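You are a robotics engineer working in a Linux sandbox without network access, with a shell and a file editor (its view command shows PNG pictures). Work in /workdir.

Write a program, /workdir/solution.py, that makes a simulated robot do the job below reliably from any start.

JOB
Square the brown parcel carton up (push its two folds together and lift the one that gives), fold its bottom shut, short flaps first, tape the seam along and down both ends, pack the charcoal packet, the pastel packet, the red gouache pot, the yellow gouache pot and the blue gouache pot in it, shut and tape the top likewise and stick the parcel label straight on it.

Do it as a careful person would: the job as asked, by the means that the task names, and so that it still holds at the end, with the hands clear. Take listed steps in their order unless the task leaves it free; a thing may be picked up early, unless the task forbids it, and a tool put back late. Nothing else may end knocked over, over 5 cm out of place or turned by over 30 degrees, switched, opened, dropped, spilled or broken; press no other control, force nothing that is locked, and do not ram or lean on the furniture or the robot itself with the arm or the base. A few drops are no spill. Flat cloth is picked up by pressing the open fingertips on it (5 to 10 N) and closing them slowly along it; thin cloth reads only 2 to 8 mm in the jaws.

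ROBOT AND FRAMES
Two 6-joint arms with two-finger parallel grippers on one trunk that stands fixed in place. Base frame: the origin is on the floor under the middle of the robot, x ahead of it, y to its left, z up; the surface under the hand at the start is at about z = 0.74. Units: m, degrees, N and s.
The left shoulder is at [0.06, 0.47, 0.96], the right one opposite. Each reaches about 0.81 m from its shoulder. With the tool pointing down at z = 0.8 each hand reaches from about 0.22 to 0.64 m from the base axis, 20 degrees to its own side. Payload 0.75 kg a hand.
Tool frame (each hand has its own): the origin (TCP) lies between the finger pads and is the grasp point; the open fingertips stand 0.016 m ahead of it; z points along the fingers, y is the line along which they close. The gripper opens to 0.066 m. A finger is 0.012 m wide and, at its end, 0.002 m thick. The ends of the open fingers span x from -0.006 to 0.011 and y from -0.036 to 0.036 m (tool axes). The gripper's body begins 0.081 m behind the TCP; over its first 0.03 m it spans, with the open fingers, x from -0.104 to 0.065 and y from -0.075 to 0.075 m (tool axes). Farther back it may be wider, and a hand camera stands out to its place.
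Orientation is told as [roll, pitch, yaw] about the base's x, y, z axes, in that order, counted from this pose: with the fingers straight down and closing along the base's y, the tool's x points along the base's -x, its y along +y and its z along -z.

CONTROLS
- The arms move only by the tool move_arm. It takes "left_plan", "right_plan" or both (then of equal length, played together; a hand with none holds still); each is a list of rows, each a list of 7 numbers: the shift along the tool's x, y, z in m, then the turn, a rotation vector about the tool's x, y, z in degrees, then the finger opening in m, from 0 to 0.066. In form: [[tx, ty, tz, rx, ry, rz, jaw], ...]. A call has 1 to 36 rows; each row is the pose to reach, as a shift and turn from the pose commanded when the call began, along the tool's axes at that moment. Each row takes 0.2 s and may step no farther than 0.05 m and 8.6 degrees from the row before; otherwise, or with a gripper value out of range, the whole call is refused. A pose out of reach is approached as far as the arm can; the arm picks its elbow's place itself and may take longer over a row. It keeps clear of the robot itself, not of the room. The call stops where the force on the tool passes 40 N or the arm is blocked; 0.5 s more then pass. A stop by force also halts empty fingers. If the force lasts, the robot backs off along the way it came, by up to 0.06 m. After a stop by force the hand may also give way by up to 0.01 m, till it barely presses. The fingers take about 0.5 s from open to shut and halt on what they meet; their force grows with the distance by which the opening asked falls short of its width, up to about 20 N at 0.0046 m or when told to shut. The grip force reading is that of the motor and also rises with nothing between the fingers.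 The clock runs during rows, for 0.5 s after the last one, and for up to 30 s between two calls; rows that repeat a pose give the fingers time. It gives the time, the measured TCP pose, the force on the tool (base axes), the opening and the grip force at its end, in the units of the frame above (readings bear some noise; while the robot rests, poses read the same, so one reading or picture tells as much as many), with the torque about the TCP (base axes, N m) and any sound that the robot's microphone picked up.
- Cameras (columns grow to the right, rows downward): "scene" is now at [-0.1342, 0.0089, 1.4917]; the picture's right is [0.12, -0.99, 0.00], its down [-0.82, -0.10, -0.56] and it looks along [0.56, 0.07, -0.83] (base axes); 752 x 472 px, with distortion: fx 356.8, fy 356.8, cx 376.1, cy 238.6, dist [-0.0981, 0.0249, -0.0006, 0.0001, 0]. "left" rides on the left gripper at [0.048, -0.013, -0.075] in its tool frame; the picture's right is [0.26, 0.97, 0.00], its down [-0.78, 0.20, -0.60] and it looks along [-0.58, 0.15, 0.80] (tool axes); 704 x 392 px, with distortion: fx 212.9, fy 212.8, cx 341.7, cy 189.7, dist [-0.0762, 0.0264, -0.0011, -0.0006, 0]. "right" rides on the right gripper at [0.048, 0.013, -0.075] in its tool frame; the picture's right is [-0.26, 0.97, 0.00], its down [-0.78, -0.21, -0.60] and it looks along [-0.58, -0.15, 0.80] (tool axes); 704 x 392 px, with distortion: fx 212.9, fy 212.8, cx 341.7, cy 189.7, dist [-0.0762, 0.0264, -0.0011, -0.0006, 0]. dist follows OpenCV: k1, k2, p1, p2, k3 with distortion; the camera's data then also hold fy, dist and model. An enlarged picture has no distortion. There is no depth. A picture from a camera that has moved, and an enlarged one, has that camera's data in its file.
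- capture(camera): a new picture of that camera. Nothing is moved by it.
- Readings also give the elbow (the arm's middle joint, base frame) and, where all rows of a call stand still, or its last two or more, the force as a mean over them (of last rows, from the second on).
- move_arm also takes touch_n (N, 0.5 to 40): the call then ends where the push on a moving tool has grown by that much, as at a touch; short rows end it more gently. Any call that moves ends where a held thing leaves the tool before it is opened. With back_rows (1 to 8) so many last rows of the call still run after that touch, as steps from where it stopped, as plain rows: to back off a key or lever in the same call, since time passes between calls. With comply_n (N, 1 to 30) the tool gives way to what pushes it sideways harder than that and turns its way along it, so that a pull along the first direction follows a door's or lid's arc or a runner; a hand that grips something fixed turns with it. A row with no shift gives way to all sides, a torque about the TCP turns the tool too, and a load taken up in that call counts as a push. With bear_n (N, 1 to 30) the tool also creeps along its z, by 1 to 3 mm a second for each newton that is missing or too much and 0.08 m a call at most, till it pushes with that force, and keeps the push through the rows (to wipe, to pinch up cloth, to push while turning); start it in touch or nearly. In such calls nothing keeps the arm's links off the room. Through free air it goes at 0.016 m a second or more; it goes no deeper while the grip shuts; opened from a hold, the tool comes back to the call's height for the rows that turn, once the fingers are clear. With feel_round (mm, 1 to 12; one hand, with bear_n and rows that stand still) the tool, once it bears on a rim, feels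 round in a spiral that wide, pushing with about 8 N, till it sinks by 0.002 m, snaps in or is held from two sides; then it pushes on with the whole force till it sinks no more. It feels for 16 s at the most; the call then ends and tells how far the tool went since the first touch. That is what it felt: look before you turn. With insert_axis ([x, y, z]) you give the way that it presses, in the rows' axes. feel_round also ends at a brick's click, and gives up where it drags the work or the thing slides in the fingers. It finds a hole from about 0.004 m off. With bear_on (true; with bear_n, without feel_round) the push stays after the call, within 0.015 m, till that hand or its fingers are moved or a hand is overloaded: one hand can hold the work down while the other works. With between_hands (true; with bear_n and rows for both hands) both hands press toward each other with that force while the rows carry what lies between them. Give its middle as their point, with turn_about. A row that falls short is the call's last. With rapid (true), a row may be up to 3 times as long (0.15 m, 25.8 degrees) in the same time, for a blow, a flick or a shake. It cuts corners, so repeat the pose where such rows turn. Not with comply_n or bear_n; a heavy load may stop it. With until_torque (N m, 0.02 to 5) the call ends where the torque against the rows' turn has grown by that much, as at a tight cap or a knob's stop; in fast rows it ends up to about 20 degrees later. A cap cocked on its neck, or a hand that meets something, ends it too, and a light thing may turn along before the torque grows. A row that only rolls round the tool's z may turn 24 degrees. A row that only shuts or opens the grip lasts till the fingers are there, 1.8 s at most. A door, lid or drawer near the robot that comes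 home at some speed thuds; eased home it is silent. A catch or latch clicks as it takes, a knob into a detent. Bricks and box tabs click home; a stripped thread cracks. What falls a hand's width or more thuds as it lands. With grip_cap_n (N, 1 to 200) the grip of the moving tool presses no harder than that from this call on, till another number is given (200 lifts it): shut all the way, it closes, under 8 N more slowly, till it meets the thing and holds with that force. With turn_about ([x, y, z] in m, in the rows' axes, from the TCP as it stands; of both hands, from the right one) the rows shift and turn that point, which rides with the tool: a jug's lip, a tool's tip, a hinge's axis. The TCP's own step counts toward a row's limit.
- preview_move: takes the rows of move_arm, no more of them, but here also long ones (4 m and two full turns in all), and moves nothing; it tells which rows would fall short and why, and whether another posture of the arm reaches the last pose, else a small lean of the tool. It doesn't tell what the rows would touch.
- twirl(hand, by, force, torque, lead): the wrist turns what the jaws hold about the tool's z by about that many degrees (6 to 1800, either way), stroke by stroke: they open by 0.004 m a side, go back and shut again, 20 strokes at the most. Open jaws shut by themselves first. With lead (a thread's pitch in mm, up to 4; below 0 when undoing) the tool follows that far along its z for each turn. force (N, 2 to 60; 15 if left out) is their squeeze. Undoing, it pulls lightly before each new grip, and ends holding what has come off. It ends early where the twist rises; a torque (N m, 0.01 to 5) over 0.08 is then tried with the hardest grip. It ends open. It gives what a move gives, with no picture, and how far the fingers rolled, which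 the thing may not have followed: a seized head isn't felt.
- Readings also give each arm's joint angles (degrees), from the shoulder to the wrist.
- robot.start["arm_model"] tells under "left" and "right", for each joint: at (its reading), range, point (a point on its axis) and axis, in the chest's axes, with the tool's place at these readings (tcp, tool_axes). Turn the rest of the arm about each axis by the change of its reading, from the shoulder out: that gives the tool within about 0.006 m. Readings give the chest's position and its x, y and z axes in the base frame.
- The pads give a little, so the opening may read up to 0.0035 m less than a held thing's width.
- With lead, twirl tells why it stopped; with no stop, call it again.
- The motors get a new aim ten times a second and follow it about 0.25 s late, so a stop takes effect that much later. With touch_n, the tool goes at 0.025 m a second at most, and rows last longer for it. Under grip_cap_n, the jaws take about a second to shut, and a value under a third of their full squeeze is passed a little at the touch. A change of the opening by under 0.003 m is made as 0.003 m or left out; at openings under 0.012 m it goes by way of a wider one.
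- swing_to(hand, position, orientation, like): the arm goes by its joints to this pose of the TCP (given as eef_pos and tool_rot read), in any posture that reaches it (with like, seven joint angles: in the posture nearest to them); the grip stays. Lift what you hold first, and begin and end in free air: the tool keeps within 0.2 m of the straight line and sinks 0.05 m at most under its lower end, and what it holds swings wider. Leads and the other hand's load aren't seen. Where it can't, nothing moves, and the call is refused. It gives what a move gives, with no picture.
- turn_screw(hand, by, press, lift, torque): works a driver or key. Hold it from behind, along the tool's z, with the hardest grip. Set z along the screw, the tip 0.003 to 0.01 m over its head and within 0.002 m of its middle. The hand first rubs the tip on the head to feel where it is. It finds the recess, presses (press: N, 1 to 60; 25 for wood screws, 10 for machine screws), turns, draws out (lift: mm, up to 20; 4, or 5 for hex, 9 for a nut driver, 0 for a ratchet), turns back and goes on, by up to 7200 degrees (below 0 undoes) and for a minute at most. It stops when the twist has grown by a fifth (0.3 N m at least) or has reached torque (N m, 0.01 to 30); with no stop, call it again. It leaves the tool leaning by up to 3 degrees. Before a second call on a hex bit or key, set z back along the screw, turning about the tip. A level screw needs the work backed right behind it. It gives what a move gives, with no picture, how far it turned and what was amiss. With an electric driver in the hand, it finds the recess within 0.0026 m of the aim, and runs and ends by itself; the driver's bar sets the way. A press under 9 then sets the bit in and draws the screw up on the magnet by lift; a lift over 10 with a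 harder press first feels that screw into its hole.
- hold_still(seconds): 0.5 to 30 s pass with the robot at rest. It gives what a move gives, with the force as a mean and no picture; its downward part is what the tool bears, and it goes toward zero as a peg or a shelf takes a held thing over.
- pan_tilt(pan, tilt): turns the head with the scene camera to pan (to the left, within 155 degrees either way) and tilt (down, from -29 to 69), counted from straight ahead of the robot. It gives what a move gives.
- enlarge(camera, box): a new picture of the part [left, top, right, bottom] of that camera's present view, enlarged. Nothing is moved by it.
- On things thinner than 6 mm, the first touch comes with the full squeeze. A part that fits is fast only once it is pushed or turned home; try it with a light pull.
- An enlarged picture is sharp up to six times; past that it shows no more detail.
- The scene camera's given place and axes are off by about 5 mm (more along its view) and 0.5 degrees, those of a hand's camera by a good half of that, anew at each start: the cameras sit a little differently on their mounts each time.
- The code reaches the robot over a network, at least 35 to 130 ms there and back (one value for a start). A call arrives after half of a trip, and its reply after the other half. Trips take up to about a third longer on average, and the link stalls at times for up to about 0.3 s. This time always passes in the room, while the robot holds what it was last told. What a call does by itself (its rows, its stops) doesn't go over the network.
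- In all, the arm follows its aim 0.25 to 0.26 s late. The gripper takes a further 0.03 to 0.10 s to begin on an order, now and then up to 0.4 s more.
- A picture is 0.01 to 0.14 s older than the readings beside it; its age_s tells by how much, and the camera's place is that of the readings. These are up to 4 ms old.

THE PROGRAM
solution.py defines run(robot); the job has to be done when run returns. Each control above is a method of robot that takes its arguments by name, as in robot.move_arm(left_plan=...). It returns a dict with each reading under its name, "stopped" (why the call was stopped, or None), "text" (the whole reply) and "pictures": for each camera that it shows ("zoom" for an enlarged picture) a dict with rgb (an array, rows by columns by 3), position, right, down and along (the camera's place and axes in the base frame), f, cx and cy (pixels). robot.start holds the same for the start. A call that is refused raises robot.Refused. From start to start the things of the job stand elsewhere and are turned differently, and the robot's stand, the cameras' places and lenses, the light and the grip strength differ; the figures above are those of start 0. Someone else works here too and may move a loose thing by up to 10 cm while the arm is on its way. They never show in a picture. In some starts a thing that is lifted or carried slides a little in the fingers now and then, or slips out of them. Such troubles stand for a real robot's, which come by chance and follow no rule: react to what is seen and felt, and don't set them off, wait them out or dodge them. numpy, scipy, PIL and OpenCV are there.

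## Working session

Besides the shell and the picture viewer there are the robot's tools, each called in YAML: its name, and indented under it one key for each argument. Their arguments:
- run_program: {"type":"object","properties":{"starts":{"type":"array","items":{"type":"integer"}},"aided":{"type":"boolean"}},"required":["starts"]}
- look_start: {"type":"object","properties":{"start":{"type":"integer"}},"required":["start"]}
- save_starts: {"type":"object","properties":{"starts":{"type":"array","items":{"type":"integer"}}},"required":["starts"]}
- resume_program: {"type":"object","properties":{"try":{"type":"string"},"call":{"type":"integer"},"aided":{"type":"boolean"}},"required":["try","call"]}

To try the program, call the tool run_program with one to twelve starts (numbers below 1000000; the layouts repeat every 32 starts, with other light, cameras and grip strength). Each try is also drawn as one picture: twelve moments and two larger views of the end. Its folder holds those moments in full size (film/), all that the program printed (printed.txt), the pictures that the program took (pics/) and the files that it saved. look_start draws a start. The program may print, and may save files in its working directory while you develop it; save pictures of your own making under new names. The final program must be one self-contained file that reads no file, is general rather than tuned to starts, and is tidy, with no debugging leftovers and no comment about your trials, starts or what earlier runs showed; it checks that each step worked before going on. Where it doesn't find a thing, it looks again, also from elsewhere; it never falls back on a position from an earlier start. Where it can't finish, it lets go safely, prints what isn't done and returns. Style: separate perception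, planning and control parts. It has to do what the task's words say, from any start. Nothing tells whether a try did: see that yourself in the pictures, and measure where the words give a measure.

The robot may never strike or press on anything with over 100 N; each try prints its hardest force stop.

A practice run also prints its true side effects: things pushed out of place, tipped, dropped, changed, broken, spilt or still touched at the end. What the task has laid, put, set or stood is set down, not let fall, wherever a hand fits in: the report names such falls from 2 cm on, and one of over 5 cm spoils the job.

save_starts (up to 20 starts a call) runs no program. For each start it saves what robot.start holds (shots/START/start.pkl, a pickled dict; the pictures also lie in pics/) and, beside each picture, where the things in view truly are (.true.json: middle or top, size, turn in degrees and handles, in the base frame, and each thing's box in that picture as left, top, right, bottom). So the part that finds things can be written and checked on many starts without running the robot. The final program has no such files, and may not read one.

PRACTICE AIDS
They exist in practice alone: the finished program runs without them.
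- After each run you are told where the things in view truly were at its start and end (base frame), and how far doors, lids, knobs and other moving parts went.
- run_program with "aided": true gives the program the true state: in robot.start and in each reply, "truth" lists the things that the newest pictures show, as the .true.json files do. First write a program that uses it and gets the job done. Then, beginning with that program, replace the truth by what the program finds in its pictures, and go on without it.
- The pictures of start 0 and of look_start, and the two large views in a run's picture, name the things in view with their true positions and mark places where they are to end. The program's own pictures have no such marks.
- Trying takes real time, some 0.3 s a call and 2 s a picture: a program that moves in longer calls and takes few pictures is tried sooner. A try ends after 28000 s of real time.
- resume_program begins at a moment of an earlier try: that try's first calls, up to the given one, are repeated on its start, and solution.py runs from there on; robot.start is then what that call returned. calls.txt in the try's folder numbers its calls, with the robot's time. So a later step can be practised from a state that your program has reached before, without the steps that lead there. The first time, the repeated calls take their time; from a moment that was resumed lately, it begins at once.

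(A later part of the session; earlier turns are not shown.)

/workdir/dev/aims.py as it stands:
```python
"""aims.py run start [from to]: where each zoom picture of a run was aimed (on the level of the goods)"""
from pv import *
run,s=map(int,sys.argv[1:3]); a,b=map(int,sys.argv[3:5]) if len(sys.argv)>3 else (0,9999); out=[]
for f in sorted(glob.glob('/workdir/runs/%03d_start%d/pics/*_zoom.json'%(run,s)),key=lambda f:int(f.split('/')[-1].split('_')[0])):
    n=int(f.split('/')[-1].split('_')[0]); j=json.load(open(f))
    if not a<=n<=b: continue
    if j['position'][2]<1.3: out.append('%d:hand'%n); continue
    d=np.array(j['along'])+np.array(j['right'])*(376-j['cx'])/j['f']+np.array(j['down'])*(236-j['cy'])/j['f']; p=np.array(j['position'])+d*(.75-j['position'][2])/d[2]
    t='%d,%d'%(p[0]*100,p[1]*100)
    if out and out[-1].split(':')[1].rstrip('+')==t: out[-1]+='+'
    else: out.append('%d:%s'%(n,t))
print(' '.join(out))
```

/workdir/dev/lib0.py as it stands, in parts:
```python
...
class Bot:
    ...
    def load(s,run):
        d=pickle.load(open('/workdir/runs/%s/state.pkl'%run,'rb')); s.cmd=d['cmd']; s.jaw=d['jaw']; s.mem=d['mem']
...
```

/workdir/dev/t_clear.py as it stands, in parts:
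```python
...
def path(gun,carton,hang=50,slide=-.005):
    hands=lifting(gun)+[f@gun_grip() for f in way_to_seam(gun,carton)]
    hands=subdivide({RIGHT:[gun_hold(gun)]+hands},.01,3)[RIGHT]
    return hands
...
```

```bash
cd /workdir/dev; python3 aims.py 85 29 100 2000; echo;  python3 aims.py 85 50 760 2000; for s in 26 30 31 49 53 55; do echo -n "$s: "; python3 aims.py 85 $s 0 2000 | tr ' ' '\n' | grep hand | tr '\n' ' '; done
```

```text
119:56,10 120:56,12++ 140:45,0+ 156:33,-31 157:45,0+ 172:46,-8 177:46,-10+ 188:33,-31 195:92,-47 196:48,-10 198:87,-27 225:100,-23 242:89,-16 255:44,12 277:54,-10 278:97,-44 279:48,-10 282:97,-26 306:53,-10 308:95,-48 321:48,-10 322:52,-8 326:hand 329:47,-8+ 343:52,4++ 359:57,3++ 377:39,5+++ 389:41,43++++ 396:47,38+ 411:39,5 412:41,43+++ 418:39,37+ 432:39,5 433:41,43++ 438:22,33+ 455:39,5 456:41,43+ 460:22,42+ 477:39,5 478:41,43 481:30,37+ 492:39,5 493:41,43+ 497:29,37+ 517:39,5+ 533:33,-31 536:36,-31 543:33,-31 544:39,5+ 559:40,-7 563:41,-8+ 573:33,-31 580:76,-39 581:42,-8 583:75,-24 606:83,-19 623:75,-13 636:38,9 655:47,-8 656:79,-37 657:42,-7 661:38,11 681:46,-8 682:80,-38 683:42,-8 686:39,13 707:46,-8 708:82,-38 710:79,-39 722:42,-7 723:46,-7 727:hand 730:42,-7 731:33,-31 734:35,-31 742:33,-31 743:42,-7+ 751:33,-31 757:77,-38 758:42,-7 760:75,-22 784:36,9 804:46,-7 805:78,-37 806:42,-7 809:36,11 832:46,-7 833:82,-38 834:42,-7 837:36,11 857:46,-7 858:84,-38 860:78,-38 873:42,-7 874:46,-6 878:hand 881:42,-6 882:33,-31 885:36,-31 892:33,-31 893:42,-6+ 906:40,-7 909:41,-8 914:33,-31 920:76,-39 921:41,-8 924:38,11 946:45,-8 947:76,-37 948:41,-8 951:36,9 972:45,-8 974:77,-39 986:41,-8 987:45,-7 991:hand 994:40,-7+ 1007:37,2 1008:33,-31 1012:35,-31 1019:35,-32 1020:38,2 1022:47,-48 1024:50,-52 1029:37,2 1032:57,4 1034:53,4 1044:38,2 1045:46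,0 1064:38,2 1065:46,0

763:46,-8 764:76,-39 765:41,-8 768:37,11 786:46,-8 788:77,-39 801:41,-8 802:45,-7 806:hand 809:40,-7+ 822:37,2 823:33,-31 826:34,-31 833:36,-29 834:38,2 837:48,-48 839:50,-53 844:38,2 847:56,4 849:53,4 859:38,2 860:47,0 879:38,2 880:47,0
26: 292:hand 605:hand 30: 291:hand 603:hand 31: 294:hand 611:hand 49: 292:hand 630:hand 53: 294:hand 605:hand 55: 323:hand 651:hand 
```

```bash
cd /workdir; python3 - <<'EOF'
import cv2,numpy as np
ims=[]
for s,ns in ((29,(656,657,682,683,710,722,805,806,833,834,860,873,947,948,974,986)),(50,(598,625,626,653,665,738,739,764,765,788,801))):
    for n in ns:
        import json
        f='runs/085_start%d/pics/%03d_zoom'%(s,n); j=json.load(open(f+'.json')); im=cv2.imread(f+'.png')
        ims.append((s,n,j,im))
import sys; sys.path.insert(0,'dev')
out=[]
for s,n,j,im in ims:
    P=np.array([.374-.124*.8,-.067+.124*.6,.83])-j['position']; z=P@j['along']; u=j['cx']+j['f']*(P@j['right'])/z; v=j['cy']+j['f']*(P@j['down'])/z; r=.085*j['f']/z
    if not(0<u<752 and 0<v<472): continue
    M=np.array([[110/r,0,110-u*110/r],[0,110/r,110-v*110/r]]); c=cv2.warpAffine(im,M,(220,220),flags=cv2.INTER_CUBIC); c=np.clip(c*1.5,0,255).astype(np.uint8)
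    cv2.putText(c,'%d/%d'%(s,n),(3,14),0,.5,(0,255,255),1); out.append(c)
out+=[out[0]*0]*(-len(out)%6); cv2.imwrite('dev/a.png',np.vstack([np.hstack(out[i:i+6]) for i in range(0,len(out),6)]))
EOF
sed -n '/^def taped/,/^class Room/p' dev/src/c_view.py
```

```text
def taped(view, carton, spot, contrast):
    """Whether a spot on the seam's line stands out so much from the card beside it; None if it is not in view.

    Tape is yellower than card. Where it glares, it is lighter and a little redder.
    """
    def colour(across):
        points = place(carton, np.add(spot, across * Y) + block((-0.002, 0, 0.002), (-0.008, 0, 0.008), (0,)))
        points = points[view.sample(view.seen.astype(np.float32), points) > 0.9]
        channels = (view.red, view.yellow, view.light)
        return np.median([view.sample(channel, points) for channel in channels], axis=1) if len(points) > 2 else None

    on, *beside = map(colour, (0.0, -0.044, 0.044))
    excesses = [on - bare for bare in beside if bare is not None and on is not None]
    contrasts = [max(redder + 0.3 * max(lighter, 0), 0.7 * yellower) for redder, yellower, lighter in excesses]
    print('%.2f' % min(contrasts, default=9), end=' ')
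    return bool(min(contrasts) > contrast) if contrasts else None


class Room:
```

View /workdir/dev/a.png

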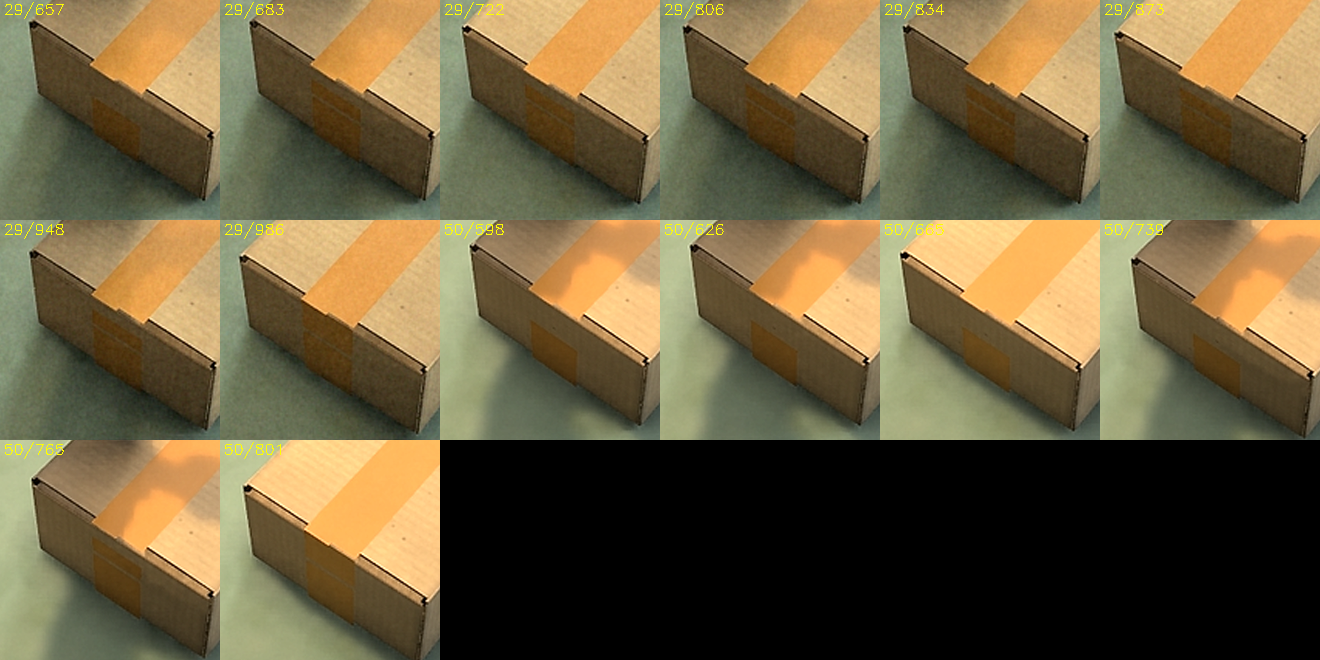

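```bash
cd /workdir; wc -l dev/src/*; cat dev/src/a_base.py
```

```text
   165 dev/src/a_base.py
   381 dev/src/b_control.py
   666 dev/src/c_view.py
   556 dev/src/d_plan.py
   702 dev/src/e_job.py
  2470 total
"""Squares a flat carton up, tapes its bottom, packs it, tapes its top and labels it.

Parts: measures, geometry, control (Arms), perception (Eyes), planning (hand poses) and the job.
Lengths are in metres and angles in degrees. Poses are 4 x 4 matrices in the base frame.
"""
import itertools
from collections import Counter
from contextlib import suppress
from dataclasses import dataclass, field, replace
from functools import partial

import cv2
import numpy as np
from scipy.ndimage import map_coordinates
from scipy.optimize import least_squares, minimize
from scipy.spatial.transform import Rotation

# ======================================================================================
# Measures
# ======================================================================================

TABLE_Z, BOARD_Z, TABLE_HALF_WIDTH = 0.74, 0.748, 0.6
LEFT, RIGHT = "left", "right"
HANDS = (LEFT, RIGHT)
JAW_OPEN = 0.066
FULL_GRIP, SWINGING_GRIP, GENTLE_GRIP = 200, 12.5, 8
FINGERTIP = np.array([0.003, 0.0, 0.015])  # midway between the ends of the fingers, in the tool frame

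# Carton frame: origin amid the walls, x along the seam, z toward the flaps being worked on.
LENGTH, WIDTH, WALL, FLAP, CARD = 0.24, 0.17, 0.10, 0.085, 0.004
END = LENGTH / 2 + CARD                 # outer face of an end wall
SIDE = WIDTH / 2 + CARD                 # outer face of a long wall
LID = 0.053                             # outer face of the shut long flaps
SHORT_HINGE, LONG_HINGE = 0.047, 0.051  # heights of the flaps' creases
FLAT_HALF = (LENGTH + WIDTH) / 2        # from the middle of the flat carton to a fold

# Gun frame, as it lies: x from the handle to the roller, z up.
GUN_Z = 0.029
GUN_ROLLER = np.array([0.1415, -0.0505, 0.0])
ROLLER = GUN_ROLLER + [0.0, 0.0, GUN_Z]
GUN_ROLL = np.array([0.036, 0.0085, 0.0])
GUN_HOLD = np.array([-0.050, -0.0155, -0.006])
GUN_MASS, GUN_WEIGHT_AT = 0.58, np.array([0.02, 0.0, GUN_Z])
GUN_HANG, GUN_SLIDE = 50, -0.005  # how it swings down and slides in a light grip, till its handle rests on the hand
ROLLER_RADIUS, ROLL_RADIUS, HANDLE_WIDTH = 0.012, 0.054, 0.022

# Label frame: origin in its middle, x from the end that is pinched to the free one.
LABEL_LENGTH, LABEL_WIDTH, LABEL_Z = 0.114, 0.076, 0.075
FEEDER_MIDDLE, FEEDER_HALF = np.array([0.026, 0.0]), np.array([0.06, 0.059])
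LABEL_FREE = 0.101                # what stands out of the jaws
LABEL_BEND, LABEL_DROOP = 45, 11  # the slope of its held end, and by how much the rest hangs down from that


class Trouble(Exception):
    """A step cannot be carried out."""


class Slipped(Trouble):
    """What a hand held has left its jaws."""


# ======================================================================================
# Geometry
# ======================================================================================

X, Y, Z = np.eye(3)
DOWN = np.diag([-1.0, 1.0, -1.0])


def unit(vector):
    vector = np.asarray(vector, float)
    return vector / np.linalg.norm(vector)


def cos_sin(angle):
    return np.cos(np.radians(angle)), np.sin(np.radians(angle))


def turn(axis, angle):
    return Rotation.from_rotvec(unit(axis) * np.radians(angle)).as_matrix()


def rolled(rotation, angle):
    return rotation @ turn(Z, angle)


def turn_vector(rotation):
    return np.degrees(Rotation.from_matrix(rotation).as_rotvec())


def wrap(angle, period=360):
    return (angle + period / 2) % period - period / 2


def pose(position, rotation=np.eye(3)):
    matrix = np.eye(4)
    matrix[:3, :3], matrix[:3, 3] = rotation, position
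    return matrix


def level(x, y, z, yaw):
    return pose([x, y, z], turn(Z, yaw))


def yaw_of(frame):
    return np.degrees(np.arctan2(frame[1, 0], frame[0, 0]))


def invert(frame):
    return pose(-frame[:3, :3].T @ frame[:3, 3], frame[:3, :3].T)


def place(frame, points):
    """Points given in a frame, in that frame's parent."""
    return np.asarray(points, float) @ frame[:3, :3].T + frame[:3, 3]


def shifted(frame, offset):
    return pose(frame[:3, 3] + offset, frame[:3, :3])


def raised(frame, height):
    return shifted(frame, height * Z)


def backed(tool, distance):
    return shifted(tool, -distance * tool[:3, 2])


def blend(first, second, share):
    change = Rotation.from_matrix(first[:3, :3].T @ second[:3, :3]).as_rotvec()
    return pose(first[:3, 3] * (1 - share) + second[:3, 3] * share,
                first[:3, :3] @ Rotation.from_rotvec(share * change).as_matrix())


def apart(first, second):
    """Distance and angle between two poses."""
    change = invert(first) @ second
    return np.linalg.norm(change[:3, 3]), np.linalg.norm(turn_vector(change[:3, :3]))


def close(first, second, distance, angle):
    return bool(np.all(np.less(apart(first, second), (distance, angle))))


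def moved(first, second, distance, angle):
    """Whether a thing that looks the same from both ends has another place in two frames."""
    return not any(close(first @ level(0, 0, 0, yaw), second, distance, angle) for yaw in (0, 180))


def block(xs, ys, zs):
    return np.array(list(itertools.product(xs, ys, zs)), float)


def drum(x, y, radius, zs):
    return np.array([[x + radius * cos, y + radius * sin, z]
                     for cos, sin in map(cos_sin, range(0, 360, 15)) for z in zs])


def tool_axes(pointing, closing):
    z = unit(pointing)
    y = unit(closing - z * (closing @ z))
    return np.column_stack([np.cross(y, z), y, z])
```

```bash
cd /workdir; cat dev/src/c_view.py
```

```text
# ======================================================================================
# Perception: pictures and shapes in them
# ======================================================================================

def ramp(values, low, high):
    """-1 below the low value, 1 above the high one."""
    return np.clip((values - low) / (high - low) * 2 - 1, -1, 1)


def all_of(*scores):
    return np.minimum.reduce(scores)


class View:
    """An undistorted picture. Its hues count from that of the table, which takes out the colour cast."""

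    def __init__(self, picture, mount=np.eye(4), table_hue=(0.0, 0.0)):
        axes = np.column_stack([picture["right"], picture["down"], picture["along"]])
        self.told = pose(picture["position"], axes)
        self.camera = self.told @ mount
        self.focal, self.centre = picture["f"], np.array([picture["cx"], picture["cy"]])
        self.rgb = cv2.GaussianBlur(picture["rgb"].astype(np.float32), (0, 0), 0.8)
        logs = np.log(self.rgb + 4)
        self.light = logs.mean(axis=2)
        self.red = logs[..., 0] - logs[..., 1] - np.float32(table_hue[0])
        self.yellow = logs[..., 1] - logs[..., 2] - np.float32(table_hue[1])
        self.seen = np.ones(self.light.shape, bool)

    def hide(self, solids):
        """Sets aside what these dark solids may cover."""
        coloured = (np.maximum.reduce([brown(self), red(self), orange(self)]) > 0.5) | (
            (table_green(self) > 0.5) & (self.light > table_light(self) - 0.3))
        self.seen &= (self.mask(solids) == 0) | coloured

    def only_seen(self, evidence):
        return (evidence * self.seen).astype(np.float32)

    def project(self, points):
        local = place(invert(self.camera), points)
        return self.centre + self.focal * local[..., :2] / local[..., 2:]

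    def on_level(self, pixels, height):
        """Where the rays through pixels meet a level plane."""
        flat = (np.asarray(pixels, float) - self.centre) / self.focal
        rays = np.concatenate([flat, np.ones_like(flat[..., :1])], axis=-1) @ self.camera[:3, :3].T
        return self.camera[:3, 3] + rays * (height - self.camera[2, 3]) / rays[..., 2:]

    def scale(self, point):
        """Pixels per metre at a point."""
        return self.focal / place(invert(self.camera), point)[2]

    def mask(self, solids, margin=0):
        """The pixels covered by convex solids, each given by its corners, and so many more all round."""
        mask = np.zeros(self.light.shape, np.uint8)
        for corners in solids:
            pixels = np.clip(self.project(corners), -4000, 4000)
            cv2.fillConvexPoly(mask, cv2.convexHull(np.round(pixels * 16).astype(np.int32)), 1, cv2.LINE_8, 4)
        return cv2.dilate(mask, np.ones((2 * margin + 1,) * 2, np.uint8)) if margin else mask

    def sample(self, image, points):
        pixels = self.project(points)
        return map_coordinates(image, [pixels[..., 1], pixels[..., 0]], order=1, cval=0.0)


def grey(view):
    return all_of(ramp(-view.yellow, 0.04, 0.12), ramp(-np.abs(view.red - 0.08), -0.26, -0.16),
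                  ramp(view.yellow, -0.55, -0.42))


def table_green(view):
    return all_of(ramp(-view.red, -0.14, -0.04), ramp(view.red, -0.26, -0.16), ramp(view.yellow, -0.26, -0.16))


def brown(view):
    return all_of(ramp(view.red, 0.11, 0.21), ramp(view.yellow - view.red, -0.48, -0.36),
                  ramp(-view.yellow, -0.46, -0.36), ramp(view.yellow, -0.12, -0.02))


def card(view):
    """Brown, or greyer where the table's light falls on it. The orange of tape speaks neither for nor against it."""
    greyer = all_of(ramp(view.red - 0.3 * view.yellow, 0.05, 0.11), ramp(view.yellow - view.red, -0.48, -0.36),
                    ramp(-view.yellow, -0.46, -0.36), ramp(view.yellow, -0.1, -0.02))
    return np.maximum.reduce([brown(view), greyer, np.minimum(orange(view), 0)])


def red(view):
    return all_of(ramp(view.red - view.yellow, 0.36, 0.52), ramp(view.red, 0.3, 0.4))


def orange(view):
    return all_of(ramp(view.red + view.yellow, 0.75, 0.95), ramp(view.yellow, 0.2, 0.3))


def yellow(view):
    return all_of(ramp(view.yellow, 0.2, 0.3), ramp(view.yellow - view.red, -0.06, 0.06))


def blue(view):
    return ramp(-view.yellow, 0.36, 0.5)


def green(view):
    return all_of(ramp(0.5 * np.maximum(view.yellow, 0) - view.red, 0.14, 0.26), ramp(-view.red, -0.06, 0.02))


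def table_light(view):
    bare = (table_green(view) > 0) & view.seen
    return float(np.median(view.light[bare] if bare.sum() > 500 else view.light))


def black(view):
    """Dark or neutral, as a black thing with a white label is. What is dark and tinted may be either."""
    dark = ramp(table_light(view) - view.light, 0.6, 1.0)
    untinted = ramp(-np.hypot(view.red, view.yellow), -0.42, -0.3)
    return np.maximum(grey(view), all_of(dark, np.maximum(untinted, 0)))


def white(view):
    """Bright paper, with the print on it filled in."""
    light = cv2.morphologyEx(view.light, cv2.MORPH_CLOSE, np.ones((9, 9), np.uint8))
    return all_of(ramp(light - table_light(view), 0.05, 0.45), ramp(-cv2.medianBlur(view.yellow, 5), -0.02, 0.06))


def paper(view, sheet):
    """What has the colour that the picture shows amid a sheet with the given corners."""
    light = cv2.morphologyEx(view.light, cv2.MORPH_CLOSE, np.ones((9, 9), np.uint8))
    middle = view.mask([(sheet + sheet.mean(axis=0)) / 2]) > 0
    channels = (cv2.medianBlur(view.red, 5), cv2.medianBlur(view.yellow, 5), 0.25 * light)
    return ramp(-np.linalg.norm([channel - np.median(channel[middle]) for channel in channels], axis=0), -0.16, -0.07)


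def among_goods(colour):
    """Evidence for a coloured thing. Wood speaks against it, the table and other colours a little, print not at all."""
    def evidence(view):
        others = np.maximum.reduce([other(view) for other in (red, yellow, blue, green, table_green)])
        against = np.maximum(np.minimum(brown(view), -grey(view)), 0.4 * np.minimum(others, -grey(view)))
        own = colour(view)
        return np.where(own > 0, own, -np.maximum(against, 0))

    return evidence


def taken_in(view, evidence, solids):
    return cv2.sumElems(cv2.multiply(evidence, view.mask(solids), dtype=cv2.CV_32F))[0]


def refine(score, start, steps):
    """The parameters near the given ones that score highest."""
    def cost(change):
        return -score(start + change * steps)

    start, steps = np.asarray(start, float), np.asarray(steps, float)
    change = np.zeros(len(start))
    for size in (1.0, 0.4):
        simplex = change + size * np.vstack([np.zeros(len(start)), np.eye(len(start))])
        change = minimize(cost, change, method="Nelder-Mead",
                          options={"initial_simplex": simplex, "xatol": 0.03, "fatol": np.inf}).x
    return start + change * steps


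def agreement(view, evidence, solids):
    """The share of a model that is in view, and the shares of that part which speak for and against it."""
    mask = view.mask(solids) > 0
    area = max(cv2.contourArea(cv2.convexHull(view.project(corners).astype(np.float32))) for corners in solids)
    shown = evidence[mask & view.seen]
    count = max(len(shown), 1)
    return count / max(mask.sum(), area, 1), (shown > 0.2).sum() / count, (shown < -0.2).sum() / count


def search(view, evidence, solids, height, centre, reach, yaws, cell=0.004):
    """The x, y and yaw of the few places where the plan of the solids best matches the evidence on a level plane."""
    half = int(max(np.linalg.norm(corners[:, :2], axis=1).max() for corners in solids) / cell) + 4
    count = int(reach / cell)
    steps = np.arange(-count - half, count + half + 1) * cell
    grid = np.stack(np.broadcast_arrays(centre[0] + steps, centre[1] + steps[:, None], height), axis=-1)
    plan = np.where(np.abs(grid[..., 1]) < TABLE_HALF_WIDTH, view.sample(evidence, grid), -0.5).astype(np.float32)
    scores = []
    for yaw in yaws:
        inside = np.zeros((2 * half + 1,) * 2, np.float32)
        for corners in solids:
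            cells = np.round((corners @ turn(Z, yaw).T)[:, :2] / cell + half).astype(np.int32)
            cv2.fillConvexPoly(inside, cv2.convexHull(cells), 1)
        ring = cv2.dilate(inside, np.ones((7, 7), np.uint8)) - inside
        scores.append(cv2.matchTemplate(plan, inside - 0.5 * ring, cv2.TM_CCORR))
    best, turned, found = np.max(scores, axis=0), np.argmax(scores, axis=0), []
    enough = 0.4 * best.max()
    while len(found) < 4 and best.max() > max(enough, 0):
        column, row = cv2.minMaxLoc(best)[3]
        found.append([centre[0] + (column - count) * cell, centre[1] + (row - count) * cell, yaws[turned[row, column]]])
        cv2.circle(best, (column, row), half + 4, 0, -1)
    return found


@dataclass(frozen=True, eq=False)
class Thing:
    """Something that lies on a level surface: its convex solids, with the origin at its foot."""
    name: str
    solids: tuple
    colour: object
    foot: float
    yaws: range

    @property
    def size(self):
        return np.ptp(np.vstack(self.solids), axis=0)

    @property
    def round(self):
        return len(self.yaws) == 1

    def at(self, frame):
        return [place(frame, corners) for corners in self.solids]


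def packet(name, length, height, colour):
    return Thing(name, (block((-length / 2, length / 2), (-0.0225, 0.0225), (0, height)),), colour, BOARD_Z,
                 range(-90, 90, 6))


def pot(name, colour):
    return Thing(name, (drum(0, 0, 0.021, (0, 0.036)), drum(0, 0, 0.019, (0.036, 0.052))), among_goods(colour), BOARD_Z,
                 range(1))


def tipped(standing_pot):
    """The same pot, lying on its side."""
    solid = drum(0, 0, 0.0205, (-0.026, 0.026)) @ turn(Y, 90).T + 0.021 * Z
    return replace(standing_pot, solids=(solid,), yaws=range(-90, 90, 10))


def wedge(half_length, half_width):
    """A part of the flat carton, which stands a little off the table toward its right fold."""
    across = (-half_width, half_width)
    return np.vstack([block((-half_length,), across, (0.0, 0.008)), block((half_length,), across, (0.006, 0.014)),
                      block((WIDTH - FLAT_HALF,), across, (0.0, 0.014))])


GOODS = (packet("charcoal packet", 0.14, 0.024, black), packet("pastel packet", 0.085, 0.022, among_goods(green)),
         pot("red gouache pot", red), pot("yellow gouache pot", yellow), pot("blue gouache pot", blue))
FLAT_CARTON = Thing("carton", (wedge(FLAT_HALF + 0.002, WALL / 2), wedge(FLAT_HALF - 0.003, WALL / 2 + FLAP)),
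                    brown, TABLE_Z, range(-180, 0, 4))
GUN = Thing("tape gun", (block((-0.153, -0.033), (-0.0255, -0.0055), (0.014, 0.044)), drum(0.036, 0.0085, 0.037, (0.054,))),
            red, TABLE_Z, range(-180, 180, 5))
LABEL = Thing("label", (block((-LABEL_LENGTH / 2, LABEL_LENGTH / 2), (-LABEL_WIDTH / 2, LABEL_WIDTH / 2), (0,)),),
              white, TABLE_Z + LABEL_Z, range(-90, 90, 5))


GUN_COLOURED = (GUN.solids[0], drum(*GUN_ROLL[:2], ROLL_RADIUS, (0.006, 0.054)),
                np.vstack([drum(*GUN_ROLLER[:2], ROLLER_RADIUS + 0.001, (0.006, 0.054)), block((0.075,), (0.045,), (0.006, 0.054))]))


def gun_grip(hang=GUN_HANG, slide=GUN_SLIDE):
    """The hand's pose in the gun's frame, with the gun swung down in the jaws."""
    return pose(GUN_HOLD + [slide, 0.0, GUN_Z - 0.004], turn(Y, -hang) @ rolled(DOWN, 180))


def label_grip(across=0.0, skew=0.0):
    """The hand's pose in the frame of the label's held end; the fingers come aslant from the right."""
    axes = tool_axes(turn(Z, 45) @ X, Z)
    return level(0.0, across, 0.0, skew) @ pose(-axes @ FINGERTIP, axes)


def hanging_label(tool, error, across, skew):
    """Corners of the label in a hand, whose place is in error by so much toward the label's free end."""
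    sheet = block((LABEL_FREE - LABEL_LENGTH, LABEL_FREE), (-LABEL_WIDTH / 2, LABEL_WIDTH / 2), (0.0,))
    return place(tool @ invert(label_grip(across, skew)), sheet @ turn(Y, LABEL_DROOP).T + error * turn(Y, -LABEL_BEND) @ X)


def rim_share(view, score, solids):
    """The share of the pixels just outside a model that have a positive score."""
    rim = (view.mask(solids, 7) > view.mask(solids, 2)) & view.seen
    return (score[rim] > 0.2).sum() / max(rim.sum(), 1)


def sighting(view, evidence, thing, start):
    """The frame of a thing about a given x, y and yaw, and how well it fits there; None if it is not there."""
    def score(height, guess):
        return sum(taken_in(view, evidence, [corners]) for corners in thing.at(level(*guess[:2], height, guess[2])))

    found = start
    for foot in (thing.foot, TABLE_Z):
        found = refine(partial(score, foot), found, [0.006, 0.006, 0.0 if thing.round else 4.0])
        frame = level(*found[:2], foot, found[2])
        if foot != BOARD_Z or rim_share(view, table_green(view), thing.at(frame)) < 0.8:
            break
    shown, for_it, against_it = agreement(view, evidence, thing.at(frame))
    rim = rim_share(view, evidence, thing.at(frame))
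    on_table = abs(frame[1, 3]) < TABLE_HALF_WIDTH - 0.02
    fits = rim < 0.55 and shown > 0.45 and for_it > 0.42 and against_it < 0.6 * min(for_it, 0.6)
    return (frame, for_it - against_it - rim) if on_table and fits else None


def locate(view, thing, near, reach):
    """The likeliest sighting of a thing near a place, or None if the picture does not show it."""
    evidence = view.only_seen(thing.colour(view))
    height = thing.foot + np.vstack(thing.solids)[:, 2].max() - 0.3 * thing.size[2]
    starts = search(view, evidence, thing.solids, height, near, reach, thing.yaws)
    return next(filter(None, (sighting(view, evidence, thing, start) for start in starts)), None)


def fit_carton(view, evidence, model, start, bends):
    """The model that best fits a carton that may have been moved; its parameters are x, y, yaw and some angles."""
    def score(guess):
        return taken_in(view, evidence, model(guess).solids())

    changes = block(np.linspace(-0.09, 0.09, 7), np.linspace(-0.09, 0.09, 7), (-15, 0, 15))
    found = max(start + np.pad(changes, ((0, 0), (0, len(bends)))), key=score)
    for steps in ([0.02, 0.02, 8, *np.multiply(bends, 0.3)], [0.006, 0.006, 2, *bends]):
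        found = refine(score, found, steps)
    return model(found)


@dataclass(frozen=True)
class Tube:
    """The carton lying on a long wall, with its walls at an angle to each other and its far flaps shut or straight."""
    x: float
    y: float
    yaw: float
    angle: float
    shut: bool = False

    @classmethod
    def of(cls, flat, angle):
        """The flat carton, opened to an angle."""
        return cls(*place(flat, (cos_sin(angle)[0] - 1) * WIDTH / 2 * X)[:2], yaw_of(flat), angle)

    @property
    def frame(self):
        height = TABLE_Z + CARD + cos_sin(self.angle)[1] * WIDTH / 2
        return pose([self.x, self.y, height], turn(Z, self.yaw) @ turn(X, 90))

    @property
    def flat(self):
        """The frame that it has when it is pressed flat."""
        return level(self.x, self.y, TABLE_Z, self.yaw) @ pose((1 - cos_sin(self.angle)[0]) * WIDTH / 2 * X)
< truncated lines 338-393 >
... 0.7 * yellower) for redder, yellower, lighter in excesses]
    print('%.2f' % min(contrasts, default=9), end=' ')
    return bool(min(contrasts) > contrast) if contrasts else None


class Room:
    """How far places on the table are from anything that is not bare table."""
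    CELL, CORNER = 0.004, np.array([0.15, -0.6])

    def __init__(self, view, leaving):
        rows, columns = np.indices((160, 300))
        grid = np.dstack([self.CORNER + self.CELL * np.dstack([rows, columns]), np.full(rows.shape, TABLE_Z)])
        gone = view.mask(leaving, 6) > 0
        taken = view.sample(((table_green(view) < 0) & view.seen & ~gone).astype(float), grid) > 0.5
        taken = cv2.morphologyEx(taken.astype(np.uint8), cv2.MORPH_OPEN, np.ones((3, 3), np.uint8))
        self.distance = self.CELL * (cv2.distanceTransform(1 - taken, cv2.DIST_L2, 5)
                                     - cv2.distanceTransform(taken, cv2.DIST_L2, 5))

    def around(self, points):
        """The least distance of the points; below zero where they are in something."""
        cells = (points[:, :2] - self.CORNER) / self.CELL
        return map_coordinates(self.distance, cells.T, order=1, mode="nearest").min()


# ======================================================================================
# Perception: the robot itself
# ======================================================================================

DECK = block((0.0, 0.19), (-0.7, 0.7), (0.835,))
HAND_SOLIDS = (block((-0.035, 0.035), (-0.08, 0.08), (-0.19, -0.078)),
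               block((-0.108, 0.0), (-0.04, 0.04), (-0.14, -0.078)),
               block((0.0, 0.075), (-0.035, 0.035), (-0.13, -0.06)))
SURVEY_POSTURES = np.array([[37, 41, 75, 25, 69, -149], [53, 34, 61, 61, 83, -159], [33, 34, 112, 94, 92, -144],
                            [58, 40, 67, 47, 68, -79], [31, 33, 90, 65, 61, -9], [52, 36, 83, 86, 26, 45],
                            [40, 19, 115, 78, 39, 58], [48, 24, 77, 21, 83, 19]], float)
MOUNT_SPREAD = np.array([0.0035, 0.0035, 0.006, 0.4, 0.4, 0.4])
OFFSET_SPREAD = np.array([1.0, 0.8, 0.8, 2.5, 2.5, 2.0])


def finger(side, width, length=0.02, margin=0.0):
    """Corners of the end of a finger, in the tool frame."""
    def section(back):
        half, thickness = 0.0052 + 0.24 * back + margin, min(0.0015 + 0.5 * back, 0.028) + margin
        return block((-half, half), side * (width / 2 + np.array([0.0003 - margin, thickness])), (margin - back,))

    return np.vstack([section(0.0), section(min(length, 0.05)), section(length)]) + FINGERTIP


def robot_solids(hand, joints, width):
    tool, points, _ = chain(hand, joints)
    solids = [place(tool, corners) for corners in HAND_SOLIDS]
    solids += [place(tool, finger(side, width, 0.095, 0.003)) for side in (-1, 1)]
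    ends = [points[0], points[2], points[4], backed(tool, 0.15)[:3, 3]]
    cube = block(*[(-0.035, 0.035)] * 3)
    return solids + [np.vstack([first + cube, second + cube]) for first, second in zip(ends, ends[1:])]


def find_fingertips(view, tool, width):
    """Pairs of a point in the tool frame and its pixel, for each fingertip that stands out."""
    darkest, ground = np.percentile(view.rgb[..., 1], [5, 75])
    dark = np.maximum(ramp((ground - view.rgb[..., 1]) / (ground - darkest + 1), 0.3, 0.7),
                      ramp(-view.yellow, 0.06, 0.2)).astype(np.float32)
    reach, play, rim = (np.array([0.035, 0.004, 0.004]) * view.scale(tool[:3, 3])).astype(int)
    masks = [view.mask([place(tool, finger(side, width))]) for side in (-1, 1)]
    both = masks[0] | masks[1]
    left, top, wide, high = cv2.boundingRect(cv2.dilate(both, np.ones((2 * rim + 1,) * 2, np.uint8)))
    window = np.pad(dark, reach)[top:top + high + 2 * reach, left:left + wide + 2 * reach]
    rows, columns = np.indices(dark.shape)
    scores = []
    for side, mask in zip((-1, 1), masks):
        end, root = view.project(place(tool, FINGERTIP + [[0, side * width / 2, 0], [0, side * width / 2, -0.018]]))
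        ahead = (columns - root[0]) * (end - root)[0] + (rows - root[1]) * (end - root)[1] > 0
        ring = cv2.dilate(mask, cv2.getStructuringElement(cv2.MORPH_ELLIPSE, (2 * rim + 1,) * 2)) > both
        template = ((mask.astype(np.float32) - ring) * ahead)[top:top + high, left:left + wide]
        scores.append(cv2.matchTemplate(window, template / (np.abs(template).sum() + 1), cv2.TM_CCORR))
    column, row = cv2.minMaxLoc((scores[0] + scores[1])[play:-play, play:-play])[3]
    found = []
    for side, score in zip((-1, 1), scores):
        _, best, _, spot = cv2.minMaxLoc(score[row:row + 2 * play + 1, column:column + 2 * play + 1])
        point = FINGERTIP + [0, side * width / 2, -0.004]
        if best > 0.6:
            found.append((point, view.project(place(tool, point)) + np.add(spot, (column, row)) - reach))
    return found


class Calibration:
    """Finds the scene camera's mounting error and the errors of the joint readings from the fingertips."""

    def __init__(self):
        self.sightings, self.touches = [], []
        self.mount, self.offset = self._unpack(np.zeros(18))

    @staticmethod
    def _unpack(values):
        shift, tilt = np.split(values[:6] * MOUNT_SPREAD, 2)
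        return (pose(shift, Rotation.from_rotvec(tilt, degrees=True).as_matrix()),
                dict(zip(HANDS, values[6:].reshape(2, 6) * OFFSET_SPREAD)))

    def _misfits(self, values):
        mount, offset = self._unpack(values)
        misfits = []
        for hand, told, point, camera, slope in self.sightings:
            spot = place(invert(camera @ mount) @ corrected(hand, *told, offset[hand]), point)
            misfits += list(spot[:2] - slope * spot[2])
        for hand, told, corners, height in self.touches:
            misfits.append(place(corrected(hand, *told, offset[hand]), corners)[:, 2].min() - height)
        return np.r_[np.array(misfits) / 0.0008, values]

    def solve(self):
        """Returns the typical misfit that is left."""
        result = least_squares(self._misfits, np.zeros(18), loss="soft_l1")
        self.mount, self.offset = self._unpack(result.x)
        return 0.0008 * np.median(np.abs(result.fun[:-18]))


# ======================================================================================
# Perception: looking
# ======================================================================================

HEAD_TILT = 56


class Eyes:
    """Takes the pictures, and finds things in them."""

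    def __init__(self, arms):
        self.arms = arms
        self.calibration = Calibration()
        self.table_hue = (0.0, 0.0)
        self.lens = None
        self.backdrop = None

    def turn_head(self, pan):
        self.arms.call("pan_tilt", pan=pan, tilt=HEAD_TILT)
        self.lens = self.arms.call("capture", camera="scene")["pictures"]["scene"]

    def look(self, point, radius):
        """An enlarged picture that shows at least so much on every side of a point."""
        whole = View(self.lens)
        flat = (whole.project(point) - whole.centre) / whole.focal
        pixel = whole.centre + whole.focal * flat * (1 + self.lens.get("dist", [0])[0] * min(flat @ flat, 1.5))
        size = np.array(whole.light.shape[::-1])
        half = size * min(radius * whole.scale(point) / size[1], 0.5)
        pixel = np.clip(pixel, half, size - half)
        reply = self.arms.call("enlarge", camera="scene", box=np.r_[pixel - half, pixel + half].astype(int).tolist())
        view = View(reply["pictures"]["zoom"], self.calibration.mount, self.table_hue)
        view.hide([DECK] + [corners for hand in HANDS
                            for corners in robot_solids(hand, self.arms.joints(hand), self.arms.width(hand))])
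        return view

    def look_from(self, hand):
        """The middle of what a hand's camera sees."""
        picture = self.arms.call("enlarge", camera=hand, box=[140, 80, 560, 314])["pictures"]["zoom"]
        tool, told = self.arms.measured(hand), View(picture).told
        view = View(picture, invert(told) @ tool @ invert(self.arms.told(hand)[0]) @ told, self.table_hue)
        view.hide([place(tool, finger(side, self.arms.width(hand), 0.06, 0.002)) for side in (-1, 1)])
        keep('hand', picture, self.arms, mount=invert(told) @ view.camera, hue=self.table_hue)
        return view

    def learn_table_hue(self):
        self.table_hue = (0.0, 0.0)
        view = self.look(np.array([0.65, 0.15, TABLE_Z]), 0.25)
        spots = block(np.linspace(0.55, 0.85, 30), np.linspace(-0.05, 0.4, 30), (TABLE_Z,))
        self.table_hue = tuple(np.median(view.sample(hue, spots)) for hue in (view.red, view.yellow))

    def sight_fingertips(self, hand):
        tool = self.arms.measured(hand)
        view = self.look(tool[:3, 3], 0.08)
        found = find_fingertips(view, tool, self.arms.width(hand))
        self.calibration.sightings += [(hand, self.arms.told(hand), point, view.told, (pixel - view.centre) / view.focal)
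                                       for point, pixel in found]
        return len(found)

    def update_calibration(self):
        misfit = self.calibration.solve()
        for hand in HANDS:
            self.arms.set_offset(hand, self.calibration.offset[hand])
        return misfit

    def spot(self, thing, near, reach):
        """One look for a thing within a distance of a place. Gives its frame, or None."""
        view = self.look(np.array([near[0], near[1], thing.foot]), reach + 0.55 * thing.size.max())
        seen = locate(view, thing, near, reach)
        return None if seen is None else seen[0]

    def shape_of(self, good, near, reach):
        """One of the goods as it stands, or tipped if it is a pot and that fits the picture clearly better."""
        view = self.look(np.array([near[0], near[1], good.foot]), reach + 0.03)
        shapes = [good] + [tipped(good)] * good.round
        marks = [-1.0 if seen is None else seen[1] for seen in (locate(view, shape, near, reach) for shape in shapes)]
        print('   marks', np.round(marks, 2))
        return shapes[-1] if marks[-1] > marks[0] + 0.15 else good

    def insist(self, name, attempt):
        """What an attempt to see something gives. Failing a first look it looks wider, then from other places."""
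        found = attempt(0.0)
        if found is None:
            for hand in self.arms.free_hands():
                self.arms.park(hand)
            found = attempt(0.1)
        for pan in (25, -25):
            if found is None:
                self.turn_head(pan)
                found = attempt(0.2)
                self.turn_head(0)
        if found is None:
            raise Trouble(f"the {name} is not to be seen")
        return found

    def find(self, thing, near, reach=0.11):
        return self.insist(thing.name, lambda wider: self.spot(thing, near, reach + wider))

    def room(self, leaving):
        """The free room on the table once the given solids have left it."""
        return Room(self.look(np.array([0.42, 0.0, TABLE_Z]), 0.33), leaving)

    def learn_backdrop(self, carton):
        """Notes what looks like card beside the carton, which has the given solids."""
        view = self.look(np.array([0.5, 0.0, TABLE_Z]), 0.6)
        alike = cv2.dilate((card(view) > -0.5).astype(np.uint8), np.ones((3, 3), np.uint8))
        self.backdrop = view, (alike > view.mask(carton, 6)).astype(np.float32)

    def carton(self, *expected, wider=0.0, behind=()):
        """The carton as it is seen, in the likeliest of the given states, or None if none fits about there."""
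        view = self.look(expected[0].frame[:3, 3], 0.3 + wider / 2)
        whole, alike = self.backdrop
        table = view.on_level(np.dstack(np.indices(view.seen.shape)[::-1]), TABLE_Z)
        view.seen &= (whole.sample(alike, table) < 0.5) & (view.mask(behind, 6) == 0)
        evidence = view.only_seen(card(view))
        found = max((state.fitted(view, evidence) for state in expected),
                    key=lambda state: taken_in(view, evidence, state.solids()))
        shown, for_it, against_it = agreement(view, evidence, found.solids())
        print('   seen', type(found).__name__, mm(found.frame[:2, 3]), round(yaw_of(found.frame)), np.round(getattr(found, 'angle', None) or found.long), round(shown, 2), round(for_it, 2), round(against_it, 2), '| true', truebox())
        return found if shown > 0.3 and for_it > 0.45 and against_it < 0.27 else None

    def find_carton(self, *expected):
        return self.insist("carton", lambda wider: self.carton(*expected, wider=wider))

    def held_gun(self, before, doubt):
        """The hang and slide of the gun in the right hand, sought within a doubt of the earlier ones; None if not seen."""
        tool = self.arms.measured(RIGHT)
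        view = self.look(place(tool @ invert(gun_grip()), GUN_ROLL + 0.02 * X), 0.17)
        evidence = view.only_seen(np.maximum(red(view), orange(view)))

        def solids(guess):
            return [place(tool @ invert(gun_grip(*guess)), corners) for corners in GUN_COLOURED]

        found = refine(lambda guess: taken_in(view, evidence, solids(guess)), before, doubt)
        shown, for_it, _ = agreement(view, evidence, solids(found))
        print('   gun', found[0].round(), mm(found[1]), round(shown, 2), round(for_it, 2), 'roller err', rollererr(tool @ invert(gun_grip(*found))))
        plausible = abs(found[0] - GUN_HANG) < 35 and abs(found[1]) < 0.03
        return found if plausible and shown > 0.5 and for_it > 0.4 else None

    def sheet(self, corners_at):
        """The shifts and the skew with which a label's model fits what is seen, or None if no label is about there."""
        expected = corners_at(np.zeros(3))
        view = self.look(expected.mean(axis=0), 0.1)
        evidence = view.only_seen(paper(view, expected))
        found = refine(lambda guess: taken_in(view, evidence, [corners_at(guess)]), np.zeros(3), [0.006, 0.005, 3])
        shown, for_it, _ = agreement(view, evidence, [corners_at(found)])
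        rim = rim_share(view, evidence, [corners_at(found)])
        bare_card = agreement(view, all_of(card(view), -white(view)), [corners_at(found)])[1]
        print('   label', mm(found[:2]), found[2:].round(1), round(shown, 2), round(for_it, 2), round(rim, 2), round(bare_card, 2))
        return found if shown > 0.5 and for_it > 0.6 and rim < 0.4 and bare_card < 0.7 else None

    def held_label(self):
        """The right hand's pose on the label that it holds, or None if it is not seen there."""
        found = self.sheet(lambda guess: hanging_label(self.arms.measured(RIGHT), *guess))
        return None if found is None else label_grip(*found[1:])

    def stuck_label(self, spot):
        """The frame of the label that lies about on a spot, or None if it is not seen there."""
        found = self.sheet(lambda guess: LABEL.at(spot @ level(*guess[:2], 0.0, guess[2]))[0])
        return None if found is None else spot @ level(*found[:2], 0.0, found[2])
```

```bash
cd /workdir; sed -n 335,397p dev/src/c_view.py
```

```text
    def flat(self):
        """The frame that it has when it is pressed flat."""
        return level(self.x, self.y, TABLE_Z, self.yaw) @ pose((1 - cos_sin(self.angle)[0]) * WIDTH / 2 * X)

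    def solids(self):
        cos, sin = cos_sin(self.angle)
        corners = block((-END + 0.001, END - 0.001), (-1, 1), (-LID if self.shut else -WALL / 2 - FLAP, WALL / 2 + FLAP))
        corners[:, :2] = corners[:, :1] * [1, 0] + corners[:, 1:2] * [cos * WIDTH / 2, sin * WIDTH / 2 + CARD]
        return [place(self.frame, corners)]

    def fitted(self, view, evidence):
        return fit_carton(view, evidence, lambda guess: Tube(*guess, self.shut), [self.x, self.y, self.yaw, self.angle],
                          [0 if self.shut else 8])


@dataclass(frozen=True)
class Carton:
    """The standing carton, and by how much its upper flaps are folded in."""
    frame: np.ndarray
    short: tuple = (0.0, 0.0)
    long: tuple = (0.0, 0.0)

    def solids(self):
        solids = [block((-END, END), (-SIDE, SIDE), (TABLE_Z - self.frame[2, 3], LONG_HINGE))]
        for angles, axis, reach, half, height in ((self.short, X, END, SIDE - 0.006, SHORT_HINGE),
                                                  (self.long, Y, SIDE, END - 0.004, LONG_HINGE)):
            for side, angle in zip((-1, 1), angles):
                cos, sin = cos_sin(angle)
                axes = np.column_stack([cos * Z - sin * side * axis, np.cross(Z, axis), sin * Z + cos * side * axis])
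                hinge = side * (reach - CARD / 2) * axis + height * Z
                solids.append(place(pose(hinge, axes), block((0, FLAP), (-half, half), (-CARD / 2, CARD / 2))))
        return [place(self.frame, corners) for corners in solids]

    def sprung(self):
        """The states that it may be in once its folded long flaps are let go."""
        return [replace(self, long=(angle, angle)) for angle in (0, 45, 90)]

    def fitted(self, view, evidence):
        def carton(guess):
            return Carton(level(*guess[:2], self.frame[2, 3], guess[2]), self.short, tuple(guess[3:]))

        return fit_carton(view, evidence, carton, [*self.frame[:2, 3], yaw_of(self.frame), *self.long],
                          [6 * (angle < 80) for angle in self.long])


def taped(view, carton, spot, contrast):
    """Whether a spot on the seam's line stands out so much from the card beside it; None if it is not in view.

    Tape is yellower than card. Where it glares, it is lighter and a little redder.
    """
    def colour(across):
        points = place(carton, np.add(spot, across * Y) + block((-0.002, 0, 0.002), (-0.008, 0, 0.008), (0,)))
        points = points[view.sample(view.seen.astype(np.float32), points) > 0.9]
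        channels = (view.red, view.yellow, view.light)
        return np.median([view.sample(channel, points) for channel in channels], axis=1) if len(points) > 2 else None

    on, *beside = map(colour, (0.0, -0.044, 0.044))
    excesses = [on - bare for bare in beside if bare is not None and on is not None]
    contrasts = [max(redder + 0.3 * max(lighter, 0), 0.7 * yellower) for redder, yellower, lighter in excesses]
    print('%.2f' % min(contrasts, default=9), end=' ')
    return bool(min(contrasts) > contrast) if contrasts else None
```

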